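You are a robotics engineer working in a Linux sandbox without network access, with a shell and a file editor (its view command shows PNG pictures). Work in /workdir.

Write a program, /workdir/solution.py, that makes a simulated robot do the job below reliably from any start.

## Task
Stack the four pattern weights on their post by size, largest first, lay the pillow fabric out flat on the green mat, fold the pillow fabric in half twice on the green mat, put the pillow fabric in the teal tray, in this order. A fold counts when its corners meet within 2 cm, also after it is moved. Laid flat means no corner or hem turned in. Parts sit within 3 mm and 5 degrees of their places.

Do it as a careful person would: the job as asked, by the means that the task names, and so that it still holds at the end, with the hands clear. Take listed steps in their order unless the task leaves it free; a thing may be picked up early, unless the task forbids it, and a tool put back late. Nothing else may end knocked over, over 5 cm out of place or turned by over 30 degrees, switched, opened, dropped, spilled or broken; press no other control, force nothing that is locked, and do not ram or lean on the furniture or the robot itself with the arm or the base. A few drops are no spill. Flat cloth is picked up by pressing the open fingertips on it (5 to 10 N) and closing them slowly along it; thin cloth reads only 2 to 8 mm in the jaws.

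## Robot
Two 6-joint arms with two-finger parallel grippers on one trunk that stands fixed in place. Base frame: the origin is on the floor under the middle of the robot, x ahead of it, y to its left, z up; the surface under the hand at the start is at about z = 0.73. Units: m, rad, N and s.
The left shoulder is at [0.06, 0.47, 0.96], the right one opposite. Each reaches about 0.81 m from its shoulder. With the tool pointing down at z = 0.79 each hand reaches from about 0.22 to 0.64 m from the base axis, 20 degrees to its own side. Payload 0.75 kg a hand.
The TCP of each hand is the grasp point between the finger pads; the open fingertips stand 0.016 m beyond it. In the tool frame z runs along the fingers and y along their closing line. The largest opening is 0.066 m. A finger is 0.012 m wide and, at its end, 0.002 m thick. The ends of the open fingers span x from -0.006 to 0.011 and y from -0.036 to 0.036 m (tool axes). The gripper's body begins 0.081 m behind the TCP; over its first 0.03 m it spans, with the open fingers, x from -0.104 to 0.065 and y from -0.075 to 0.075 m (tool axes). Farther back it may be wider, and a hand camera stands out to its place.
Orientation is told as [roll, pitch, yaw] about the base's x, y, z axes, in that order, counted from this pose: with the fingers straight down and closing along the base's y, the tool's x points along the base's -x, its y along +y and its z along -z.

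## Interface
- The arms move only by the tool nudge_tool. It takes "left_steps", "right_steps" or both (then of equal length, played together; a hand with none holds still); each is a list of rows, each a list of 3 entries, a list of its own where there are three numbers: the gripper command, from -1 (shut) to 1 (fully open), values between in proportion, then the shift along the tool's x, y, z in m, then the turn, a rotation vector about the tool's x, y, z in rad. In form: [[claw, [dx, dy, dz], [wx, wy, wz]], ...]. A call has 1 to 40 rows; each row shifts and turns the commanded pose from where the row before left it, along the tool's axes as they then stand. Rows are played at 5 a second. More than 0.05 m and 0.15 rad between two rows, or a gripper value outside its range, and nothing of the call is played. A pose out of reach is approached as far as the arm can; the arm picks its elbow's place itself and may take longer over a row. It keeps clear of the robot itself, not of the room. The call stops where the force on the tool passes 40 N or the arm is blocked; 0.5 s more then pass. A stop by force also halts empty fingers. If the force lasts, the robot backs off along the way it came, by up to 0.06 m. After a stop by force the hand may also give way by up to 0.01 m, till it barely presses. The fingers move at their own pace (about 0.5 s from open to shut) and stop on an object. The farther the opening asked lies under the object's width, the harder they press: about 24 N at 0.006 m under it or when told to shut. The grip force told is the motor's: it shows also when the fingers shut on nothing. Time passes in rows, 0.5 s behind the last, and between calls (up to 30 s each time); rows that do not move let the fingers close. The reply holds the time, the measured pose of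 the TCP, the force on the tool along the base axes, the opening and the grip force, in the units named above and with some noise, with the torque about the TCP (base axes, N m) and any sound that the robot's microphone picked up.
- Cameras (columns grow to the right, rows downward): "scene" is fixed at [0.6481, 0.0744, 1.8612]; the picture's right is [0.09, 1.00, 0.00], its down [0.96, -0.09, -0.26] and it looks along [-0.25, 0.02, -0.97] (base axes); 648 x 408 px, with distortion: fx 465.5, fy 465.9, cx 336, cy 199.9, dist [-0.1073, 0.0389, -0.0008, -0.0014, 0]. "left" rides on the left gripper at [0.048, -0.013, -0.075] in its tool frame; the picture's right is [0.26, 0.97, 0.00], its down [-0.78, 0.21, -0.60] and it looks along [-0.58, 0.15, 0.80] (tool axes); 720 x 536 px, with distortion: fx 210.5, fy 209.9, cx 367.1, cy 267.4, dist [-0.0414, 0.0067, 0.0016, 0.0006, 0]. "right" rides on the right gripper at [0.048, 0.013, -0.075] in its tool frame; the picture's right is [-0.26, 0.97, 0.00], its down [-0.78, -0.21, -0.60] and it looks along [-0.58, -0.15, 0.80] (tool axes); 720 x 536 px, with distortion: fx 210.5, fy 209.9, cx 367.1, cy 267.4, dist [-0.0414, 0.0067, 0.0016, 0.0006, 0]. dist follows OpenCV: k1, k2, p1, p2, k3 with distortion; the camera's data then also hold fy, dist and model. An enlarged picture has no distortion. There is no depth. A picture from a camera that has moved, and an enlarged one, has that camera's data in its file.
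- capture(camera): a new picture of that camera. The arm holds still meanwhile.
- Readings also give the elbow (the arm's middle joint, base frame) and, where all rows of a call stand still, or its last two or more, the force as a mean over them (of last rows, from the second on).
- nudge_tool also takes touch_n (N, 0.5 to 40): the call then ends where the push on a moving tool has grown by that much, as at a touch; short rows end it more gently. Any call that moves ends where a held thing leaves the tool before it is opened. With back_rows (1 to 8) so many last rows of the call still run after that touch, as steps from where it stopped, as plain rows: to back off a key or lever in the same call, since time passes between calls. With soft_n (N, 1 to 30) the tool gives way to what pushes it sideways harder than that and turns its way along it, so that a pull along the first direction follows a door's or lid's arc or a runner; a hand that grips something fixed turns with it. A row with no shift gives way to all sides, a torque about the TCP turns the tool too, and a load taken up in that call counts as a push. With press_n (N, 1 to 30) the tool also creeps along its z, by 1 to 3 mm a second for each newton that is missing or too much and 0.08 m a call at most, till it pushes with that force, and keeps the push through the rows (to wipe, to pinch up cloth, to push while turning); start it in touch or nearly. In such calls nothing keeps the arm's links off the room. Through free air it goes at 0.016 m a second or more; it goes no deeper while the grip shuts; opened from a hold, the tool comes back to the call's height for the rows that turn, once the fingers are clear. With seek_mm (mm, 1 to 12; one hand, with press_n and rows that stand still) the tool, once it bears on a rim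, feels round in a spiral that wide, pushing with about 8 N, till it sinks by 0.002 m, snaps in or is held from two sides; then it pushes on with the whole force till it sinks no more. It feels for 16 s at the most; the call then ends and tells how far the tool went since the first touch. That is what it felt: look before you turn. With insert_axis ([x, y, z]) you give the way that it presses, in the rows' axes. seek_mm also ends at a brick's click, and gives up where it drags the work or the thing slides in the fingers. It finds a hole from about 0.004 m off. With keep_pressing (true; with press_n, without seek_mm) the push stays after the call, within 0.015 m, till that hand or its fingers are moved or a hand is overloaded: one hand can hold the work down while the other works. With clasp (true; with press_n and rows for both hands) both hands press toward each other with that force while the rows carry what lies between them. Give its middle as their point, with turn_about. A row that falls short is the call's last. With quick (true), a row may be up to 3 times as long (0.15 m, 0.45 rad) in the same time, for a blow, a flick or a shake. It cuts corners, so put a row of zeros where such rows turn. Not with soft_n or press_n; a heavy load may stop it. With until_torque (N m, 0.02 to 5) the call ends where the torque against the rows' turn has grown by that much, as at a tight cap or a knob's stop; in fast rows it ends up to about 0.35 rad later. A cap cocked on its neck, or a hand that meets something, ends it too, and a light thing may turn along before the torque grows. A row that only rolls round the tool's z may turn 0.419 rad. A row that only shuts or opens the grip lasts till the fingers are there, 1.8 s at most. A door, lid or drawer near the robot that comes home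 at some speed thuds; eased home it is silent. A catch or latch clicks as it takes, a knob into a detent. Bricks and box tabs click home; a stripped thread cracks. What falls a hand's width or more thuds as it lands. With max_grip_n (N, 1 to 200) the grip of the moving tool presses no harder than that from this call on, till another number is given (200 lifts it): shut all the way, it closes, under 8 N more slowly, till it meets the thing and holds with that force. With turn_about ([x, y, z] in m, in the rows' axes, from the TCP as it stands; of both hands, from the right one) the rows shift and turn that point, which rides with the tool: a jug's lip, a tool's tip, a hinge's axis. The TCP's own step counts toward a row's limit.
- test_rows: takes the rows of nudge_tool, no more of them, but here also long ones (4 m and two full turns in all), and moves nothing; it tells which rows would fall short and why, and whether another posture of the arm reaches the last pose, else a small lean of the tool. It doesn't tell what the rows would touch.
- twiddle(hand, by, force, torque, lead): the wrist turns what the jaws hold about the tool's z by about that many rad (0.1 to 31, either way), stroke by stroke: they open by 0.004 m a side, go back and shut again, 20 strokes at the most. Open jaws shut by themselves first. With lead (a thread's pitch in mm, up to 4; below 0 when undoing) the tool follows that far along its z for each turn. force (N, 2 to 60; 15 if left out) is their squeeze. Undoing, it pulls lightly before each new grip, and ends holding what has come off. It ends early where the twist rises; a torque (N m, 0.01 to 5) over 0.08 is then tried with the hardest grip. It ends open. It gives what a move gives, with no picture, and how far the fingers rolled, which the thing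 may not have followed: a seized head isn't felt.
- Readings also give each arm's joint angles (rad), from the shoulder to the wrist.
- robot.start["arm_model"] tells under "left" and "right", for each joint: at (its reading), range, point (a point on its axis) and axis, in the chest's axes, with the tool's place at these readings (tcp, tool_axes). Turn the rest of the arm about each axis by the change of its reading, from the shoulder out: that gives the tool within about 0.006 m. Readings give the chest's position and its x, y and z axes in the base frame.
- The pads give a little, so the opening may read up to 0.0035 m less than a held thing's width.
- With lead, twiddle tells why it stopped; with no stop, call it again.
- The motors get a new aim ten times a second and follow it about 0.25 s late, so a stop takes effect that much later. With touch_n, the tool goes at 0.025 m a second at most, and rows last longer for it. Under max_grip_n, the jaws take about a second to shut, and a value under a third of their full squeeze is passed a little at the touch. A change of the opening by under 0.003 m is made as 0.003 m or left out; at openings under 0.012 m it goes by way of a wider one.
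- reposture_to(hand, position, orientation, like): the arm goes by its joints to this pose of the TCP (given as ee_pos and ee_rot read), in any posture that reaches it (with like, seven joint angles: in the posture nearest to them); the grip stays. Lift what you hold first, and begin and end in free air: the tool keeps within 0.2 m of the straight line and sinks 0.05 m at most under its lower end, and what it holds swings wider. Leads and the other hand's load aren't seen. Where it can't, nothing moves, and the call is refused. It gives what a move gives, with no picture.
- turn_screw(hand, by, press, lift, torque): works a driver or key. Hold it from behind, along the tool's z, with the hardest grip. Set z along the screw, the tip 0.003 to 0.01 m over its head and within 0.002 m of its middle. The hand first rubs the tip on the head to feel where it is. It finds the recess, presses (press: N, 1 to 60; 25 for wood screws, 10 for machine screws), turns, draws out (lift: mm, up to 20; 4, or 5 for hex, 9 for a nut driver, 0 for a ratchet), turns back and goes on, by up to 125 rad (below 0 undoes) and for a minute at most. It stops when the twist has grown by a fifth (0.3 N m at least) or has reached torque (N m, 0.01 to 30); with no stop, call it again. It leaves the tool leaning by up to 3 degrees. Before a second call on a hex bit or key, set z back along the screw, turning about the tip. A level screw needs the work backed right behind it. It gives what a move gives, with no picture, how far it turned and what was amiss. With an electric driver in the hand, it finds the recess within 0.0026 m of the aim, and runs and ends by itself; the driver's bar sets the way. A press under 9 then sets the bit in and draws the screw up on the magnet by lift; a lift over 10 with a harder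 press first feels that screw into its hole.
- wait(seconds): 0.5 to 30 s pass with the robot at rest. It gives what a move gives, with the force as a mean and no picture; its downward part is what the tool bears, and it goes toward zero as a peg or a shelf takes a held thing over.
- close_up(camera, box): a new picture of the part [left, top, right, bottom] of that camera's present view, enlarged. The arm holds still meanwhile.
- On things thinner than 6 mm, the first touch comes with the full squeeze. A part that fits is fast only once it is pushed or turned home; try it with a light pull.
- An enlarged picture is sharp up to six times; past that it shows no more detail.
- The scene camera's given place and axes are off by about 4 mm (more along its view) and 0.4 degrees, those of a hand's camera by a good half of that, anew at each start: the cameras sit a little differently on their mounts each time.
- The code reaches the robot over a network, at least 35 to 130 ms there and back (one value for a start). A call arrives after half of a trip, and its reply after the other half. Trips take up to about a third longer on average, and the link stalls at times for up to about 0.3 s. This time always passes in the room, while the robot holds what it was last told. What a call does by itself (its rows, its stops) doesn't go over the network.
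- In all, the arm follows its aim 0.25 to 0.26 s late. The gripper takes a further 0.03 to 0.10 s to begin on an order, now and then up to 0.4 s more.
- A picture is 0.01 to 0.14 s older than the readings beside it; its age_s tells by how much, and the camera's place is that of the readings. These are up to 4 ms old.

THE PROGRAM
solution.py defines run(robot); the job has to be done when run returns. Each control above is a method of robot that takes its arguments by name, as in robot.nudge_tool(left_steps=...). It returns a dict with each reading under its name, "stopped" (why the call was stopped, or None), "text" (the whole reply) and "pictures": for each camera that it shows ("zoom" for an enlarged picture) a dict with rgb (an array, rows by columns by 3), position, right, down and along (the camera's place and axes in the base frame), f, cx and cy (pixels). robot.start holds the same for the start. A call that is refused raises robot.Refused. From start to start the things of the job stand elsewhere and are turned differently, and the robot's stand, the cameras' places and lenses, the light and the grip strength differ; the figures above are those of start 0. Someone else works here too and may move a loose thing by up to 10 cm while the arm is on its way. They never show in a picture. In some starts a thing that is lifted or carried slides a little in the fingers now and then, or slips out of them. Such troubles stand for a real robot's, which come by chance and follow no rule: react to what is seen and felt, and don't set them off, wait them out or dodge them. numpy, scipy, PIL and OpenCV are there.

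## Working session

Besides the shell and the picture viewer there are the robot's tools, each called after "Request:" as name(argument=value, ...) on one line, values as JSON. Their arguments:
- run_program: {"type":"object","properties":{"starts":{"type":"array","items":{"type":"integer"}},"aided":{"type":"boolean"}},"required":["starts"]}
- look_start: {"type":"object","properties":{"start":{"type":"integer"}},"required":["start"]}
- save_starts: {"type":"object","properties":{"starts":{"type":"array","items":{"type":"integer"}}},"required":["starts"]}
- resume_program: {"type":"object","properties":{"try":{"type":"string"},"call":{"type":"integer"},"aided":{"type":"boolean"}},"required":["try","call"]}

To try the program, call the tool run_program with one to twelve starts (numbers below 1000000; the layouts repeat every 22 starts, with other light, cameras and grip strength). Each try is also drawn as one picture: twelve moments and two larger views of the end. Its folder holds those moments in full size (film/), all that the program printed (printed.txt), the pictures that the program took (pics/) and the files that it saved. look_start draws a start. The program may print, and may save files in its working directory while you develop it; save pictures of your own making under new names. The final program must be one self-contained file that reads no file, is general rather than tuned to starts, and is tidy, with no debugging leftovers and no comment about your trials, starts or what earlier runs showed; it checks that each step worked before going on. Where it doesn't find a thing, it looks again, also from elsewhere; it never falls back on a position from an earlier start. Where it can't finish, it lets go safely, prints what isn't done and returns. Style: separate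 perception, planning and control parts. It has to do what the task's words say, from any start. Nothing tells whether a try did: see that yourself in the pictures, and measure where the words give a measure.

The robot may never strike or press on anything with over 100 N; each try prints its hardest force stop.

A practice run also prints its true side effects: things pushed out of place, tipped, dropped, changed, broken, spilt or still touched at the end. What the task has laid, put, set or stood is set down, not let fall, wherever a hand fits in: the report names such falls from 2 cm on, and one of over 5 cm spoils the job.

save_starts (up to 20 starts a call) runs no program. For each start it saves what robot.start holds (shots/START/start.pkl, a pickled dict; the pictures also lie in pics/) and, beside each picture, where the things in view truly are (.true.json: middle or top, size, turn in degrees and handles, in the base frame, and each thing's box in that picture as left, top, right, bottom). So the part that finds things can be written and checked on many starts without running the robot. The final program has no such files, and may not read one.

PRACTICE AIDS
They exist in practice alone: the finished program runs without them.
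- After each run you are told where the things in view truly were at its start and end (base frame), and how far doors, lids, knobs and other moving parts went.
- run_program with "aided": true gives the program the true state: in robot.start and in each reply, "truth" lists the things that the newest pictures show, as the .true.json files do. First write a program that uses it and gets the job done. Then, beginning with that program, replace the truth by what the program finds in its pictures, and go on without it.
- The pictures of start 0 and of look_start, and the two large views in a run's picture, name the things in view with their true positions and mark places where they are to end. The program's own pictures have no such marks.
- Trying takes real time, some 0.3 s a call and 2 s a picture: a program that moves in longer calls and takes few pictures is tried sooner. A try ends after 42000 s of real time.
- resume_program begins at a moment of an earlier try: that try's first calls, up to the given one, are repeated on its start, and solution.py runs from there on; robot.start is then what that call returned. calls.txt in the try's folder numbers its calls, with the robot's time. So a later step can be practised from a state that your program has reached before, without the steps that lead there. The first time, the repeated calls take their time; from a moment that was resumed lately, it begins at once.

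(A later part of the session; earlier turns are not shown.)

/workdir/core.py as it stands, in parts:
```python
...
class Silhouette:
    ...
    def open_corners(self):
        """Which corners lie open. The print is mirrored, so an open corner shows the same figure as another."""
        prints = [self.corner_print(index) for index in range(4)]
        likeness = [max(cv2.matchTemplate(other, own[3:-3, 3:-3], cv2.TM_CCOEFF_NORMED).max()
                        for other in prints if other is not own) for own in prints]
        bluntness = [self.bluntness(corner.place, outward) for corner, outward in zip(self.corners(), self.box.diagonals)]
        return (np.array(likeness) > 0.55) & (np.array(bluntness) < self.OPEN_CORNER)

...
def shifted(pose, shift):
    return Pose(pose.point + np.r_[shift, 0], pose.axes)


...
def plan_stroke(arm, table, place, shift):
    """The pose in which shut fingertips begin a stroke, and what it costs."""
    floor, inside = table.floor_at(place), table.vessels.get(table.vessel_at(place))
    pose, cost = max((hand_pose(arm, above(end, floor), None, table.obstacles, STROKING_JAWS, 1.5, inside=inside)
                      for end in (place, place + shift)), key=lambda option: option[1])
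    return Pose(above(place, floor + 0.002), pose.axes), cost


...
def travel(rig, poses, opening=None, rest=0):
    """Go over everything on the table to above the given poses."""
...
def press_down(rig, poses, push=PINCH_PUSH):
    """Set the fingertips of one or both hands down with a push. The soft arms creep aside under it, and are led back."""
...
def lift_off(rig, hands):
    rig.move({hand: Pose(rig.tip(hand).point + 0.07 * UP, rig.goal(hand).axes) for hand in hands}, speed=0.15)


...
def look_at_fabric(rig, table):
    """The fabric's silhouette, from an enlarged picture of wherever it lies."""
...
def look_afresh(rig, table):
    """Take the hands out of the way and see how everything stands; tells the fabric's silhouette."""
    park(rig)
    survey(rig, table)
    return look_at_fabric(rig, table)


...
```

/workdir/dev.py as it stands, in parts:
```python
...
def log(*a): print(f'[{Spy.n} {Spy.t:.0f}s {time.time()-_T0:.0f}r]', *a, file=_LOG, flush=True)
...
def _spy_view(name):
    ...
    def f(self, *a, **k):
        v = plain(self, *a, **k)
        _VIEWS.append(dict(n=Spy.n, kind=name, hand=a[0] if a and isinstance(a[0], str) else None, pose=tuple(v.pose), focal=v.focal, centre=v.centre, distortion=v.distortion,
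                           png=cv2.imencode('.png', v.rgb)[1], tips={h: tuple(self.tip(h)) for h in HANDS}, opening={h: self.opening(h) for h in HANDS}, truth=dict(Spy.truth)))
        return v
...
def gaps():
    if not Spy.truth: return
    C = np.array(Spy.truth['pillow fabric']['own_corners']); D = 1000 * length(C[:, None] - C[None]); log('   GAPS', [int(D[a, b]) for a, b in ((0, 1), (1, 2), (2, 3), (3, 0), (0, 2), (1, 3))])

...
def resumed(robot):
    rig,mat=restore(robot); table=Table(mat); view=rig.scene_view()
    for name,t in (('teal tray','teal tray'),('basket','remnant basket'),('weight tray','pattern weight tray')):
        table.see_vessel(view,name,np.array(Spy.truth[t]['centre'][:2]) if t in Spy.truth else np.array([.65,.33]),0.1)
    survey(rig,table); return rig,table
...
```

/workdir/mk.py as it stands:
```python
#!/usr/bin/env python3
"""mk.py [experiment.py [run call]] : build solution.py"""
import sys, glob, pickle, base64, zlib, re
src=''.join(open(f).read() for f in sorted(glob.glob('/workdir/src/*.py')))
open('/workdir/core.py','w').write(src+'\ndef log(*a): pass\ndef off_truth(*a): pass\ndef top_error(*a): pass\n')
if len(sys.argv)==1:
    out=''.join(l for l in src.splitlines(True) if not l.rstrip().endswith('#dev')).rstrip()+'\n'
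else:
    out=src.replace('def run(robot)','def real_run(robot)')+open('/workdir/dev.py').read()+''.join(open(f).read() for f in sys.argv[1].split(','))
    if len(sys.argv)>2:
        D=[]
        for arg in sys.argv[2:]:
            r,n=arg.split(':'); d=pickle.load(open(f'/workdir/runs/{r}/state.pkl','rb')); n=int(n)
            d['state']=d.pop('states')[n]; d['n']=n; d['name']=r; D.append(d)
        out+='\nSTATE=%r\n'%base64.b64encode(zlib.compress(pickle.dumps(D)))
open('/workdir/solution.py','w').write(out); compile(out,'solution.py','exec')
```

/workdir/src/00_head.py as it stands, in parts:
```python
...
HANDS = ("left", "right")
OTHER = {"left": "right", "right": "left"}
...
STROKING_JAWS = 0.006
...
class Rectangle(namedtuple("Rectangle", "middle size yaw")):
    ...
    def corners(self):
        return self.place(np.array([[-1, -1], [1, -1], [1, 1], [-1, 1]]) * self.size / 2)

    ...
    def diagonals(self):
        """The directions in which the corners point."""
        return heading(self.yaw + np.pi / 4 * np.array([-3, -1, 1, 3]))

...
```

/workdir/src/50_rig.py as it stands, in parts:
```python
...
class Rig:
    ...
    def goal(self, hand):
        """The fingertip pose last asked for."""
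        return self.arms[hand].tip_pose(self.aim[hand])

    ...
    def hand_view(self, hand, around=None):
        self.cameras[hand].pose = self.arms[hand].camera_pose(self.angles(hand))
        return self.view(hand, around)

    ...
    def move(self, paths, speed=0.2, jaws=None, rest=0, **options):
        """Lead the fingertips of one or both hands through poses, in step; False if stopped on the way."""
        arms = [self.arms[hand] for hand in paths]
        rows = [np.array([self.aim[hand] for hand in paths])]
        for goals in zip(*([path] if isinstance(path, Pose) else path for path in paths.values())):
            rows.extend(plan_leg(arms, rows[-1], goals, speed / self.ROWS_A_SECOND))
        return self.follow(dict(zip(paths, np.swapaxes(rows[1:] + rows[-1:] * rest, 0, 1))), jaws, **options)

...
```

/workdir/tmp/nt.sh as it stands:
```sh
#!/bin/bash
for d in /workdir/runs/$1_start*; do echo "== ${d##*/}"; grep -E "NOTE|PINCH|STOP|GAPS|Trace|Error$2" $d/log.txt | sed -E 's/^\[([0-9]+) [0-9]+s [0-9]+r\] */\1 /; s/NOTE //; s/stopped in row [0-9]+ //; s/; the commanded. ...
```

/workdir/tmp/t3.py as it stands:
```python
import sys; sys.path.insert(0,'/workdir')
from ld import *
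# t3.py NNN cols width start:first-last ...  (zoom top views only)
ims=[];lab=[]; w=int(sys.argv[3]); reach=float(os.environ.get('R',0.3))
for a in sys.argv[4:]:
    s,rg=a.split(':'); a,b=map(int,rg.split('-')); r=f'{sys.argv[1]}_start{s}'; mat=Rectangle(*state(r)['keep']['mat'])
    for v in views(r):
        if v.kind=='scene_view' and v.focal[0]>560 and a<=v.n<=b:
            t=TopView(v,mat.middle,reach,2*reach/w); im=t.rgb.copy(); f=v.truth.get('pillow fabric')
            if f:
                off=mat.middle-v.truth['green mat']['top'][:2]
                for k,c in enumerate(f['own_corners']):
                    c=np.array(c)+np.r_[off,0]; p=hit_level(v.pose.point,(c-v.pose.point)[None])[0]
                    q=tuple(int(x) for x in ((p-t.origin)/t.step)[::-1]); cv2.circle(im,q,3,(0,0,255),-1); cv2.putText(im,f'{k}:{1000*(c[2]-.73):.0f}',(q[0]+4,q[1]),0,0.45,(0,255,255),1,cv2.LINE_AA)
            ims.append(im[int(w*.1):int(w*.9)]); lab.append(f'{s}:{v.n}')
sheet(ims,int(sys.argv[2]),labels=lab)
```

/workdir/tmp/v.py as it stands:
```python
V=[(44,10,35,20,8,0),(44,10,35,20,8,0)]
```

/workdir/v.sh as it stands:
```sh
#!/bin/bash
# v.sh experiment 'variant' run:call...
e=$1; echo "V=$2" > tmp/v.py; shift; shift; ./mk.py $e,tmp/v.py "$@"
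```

View /workdir/tmp/a.png

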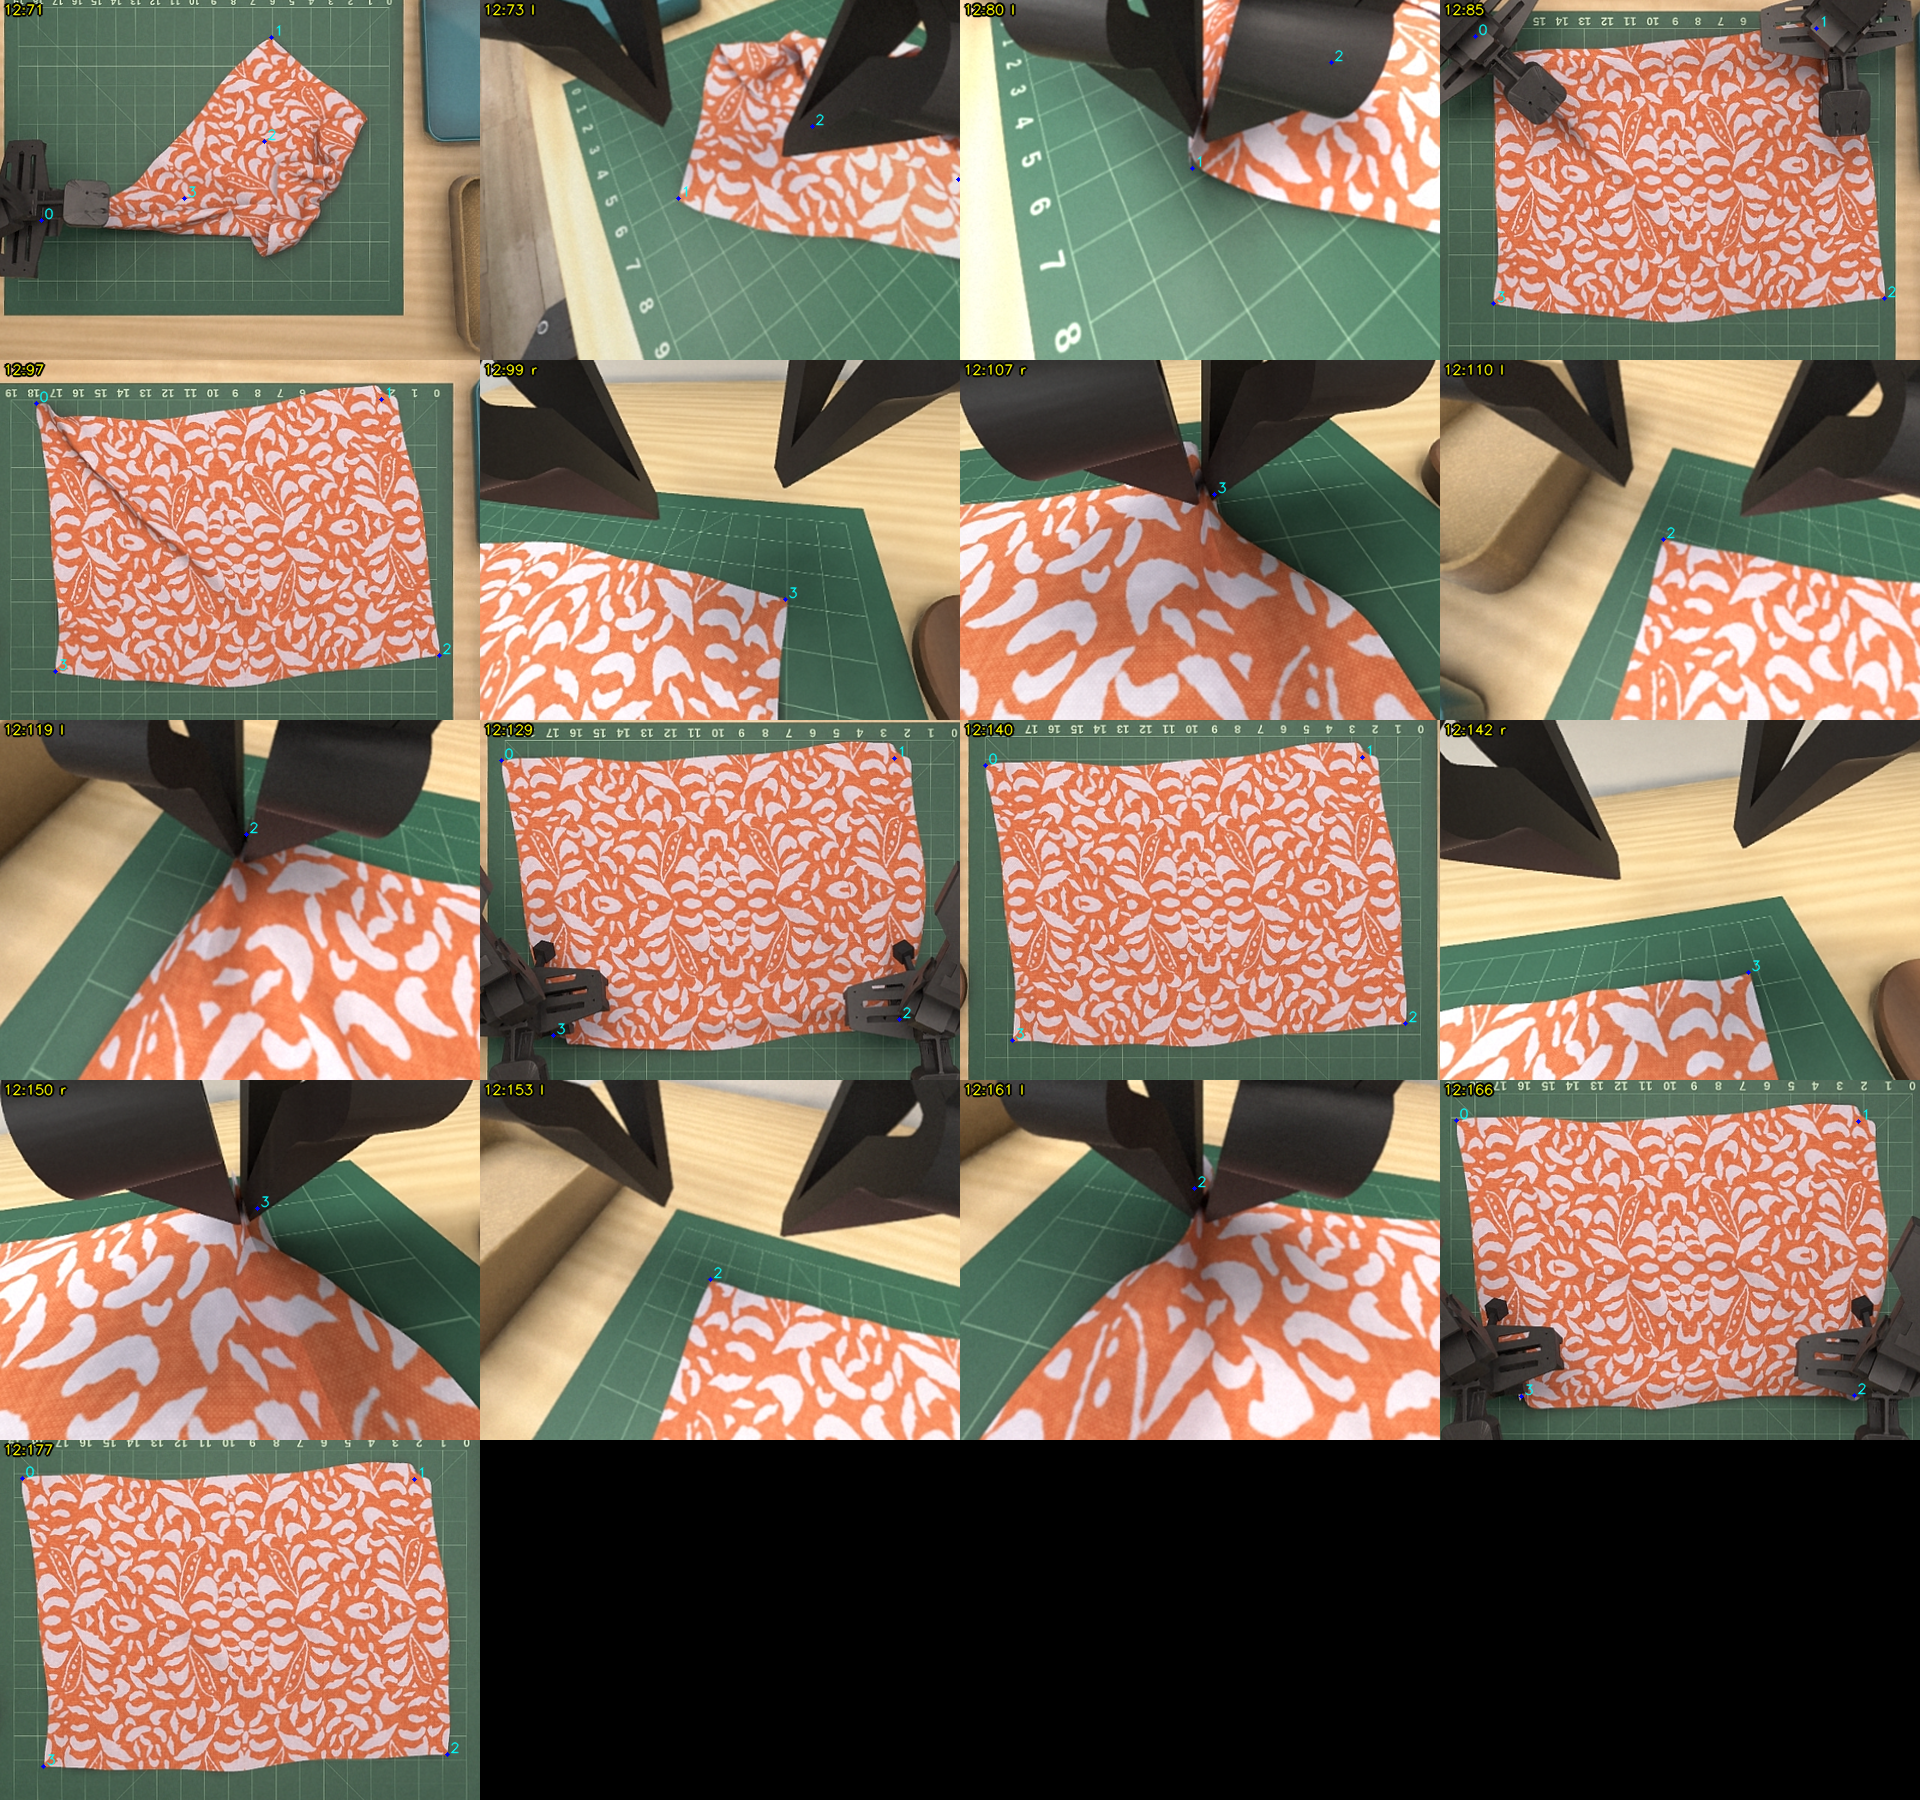

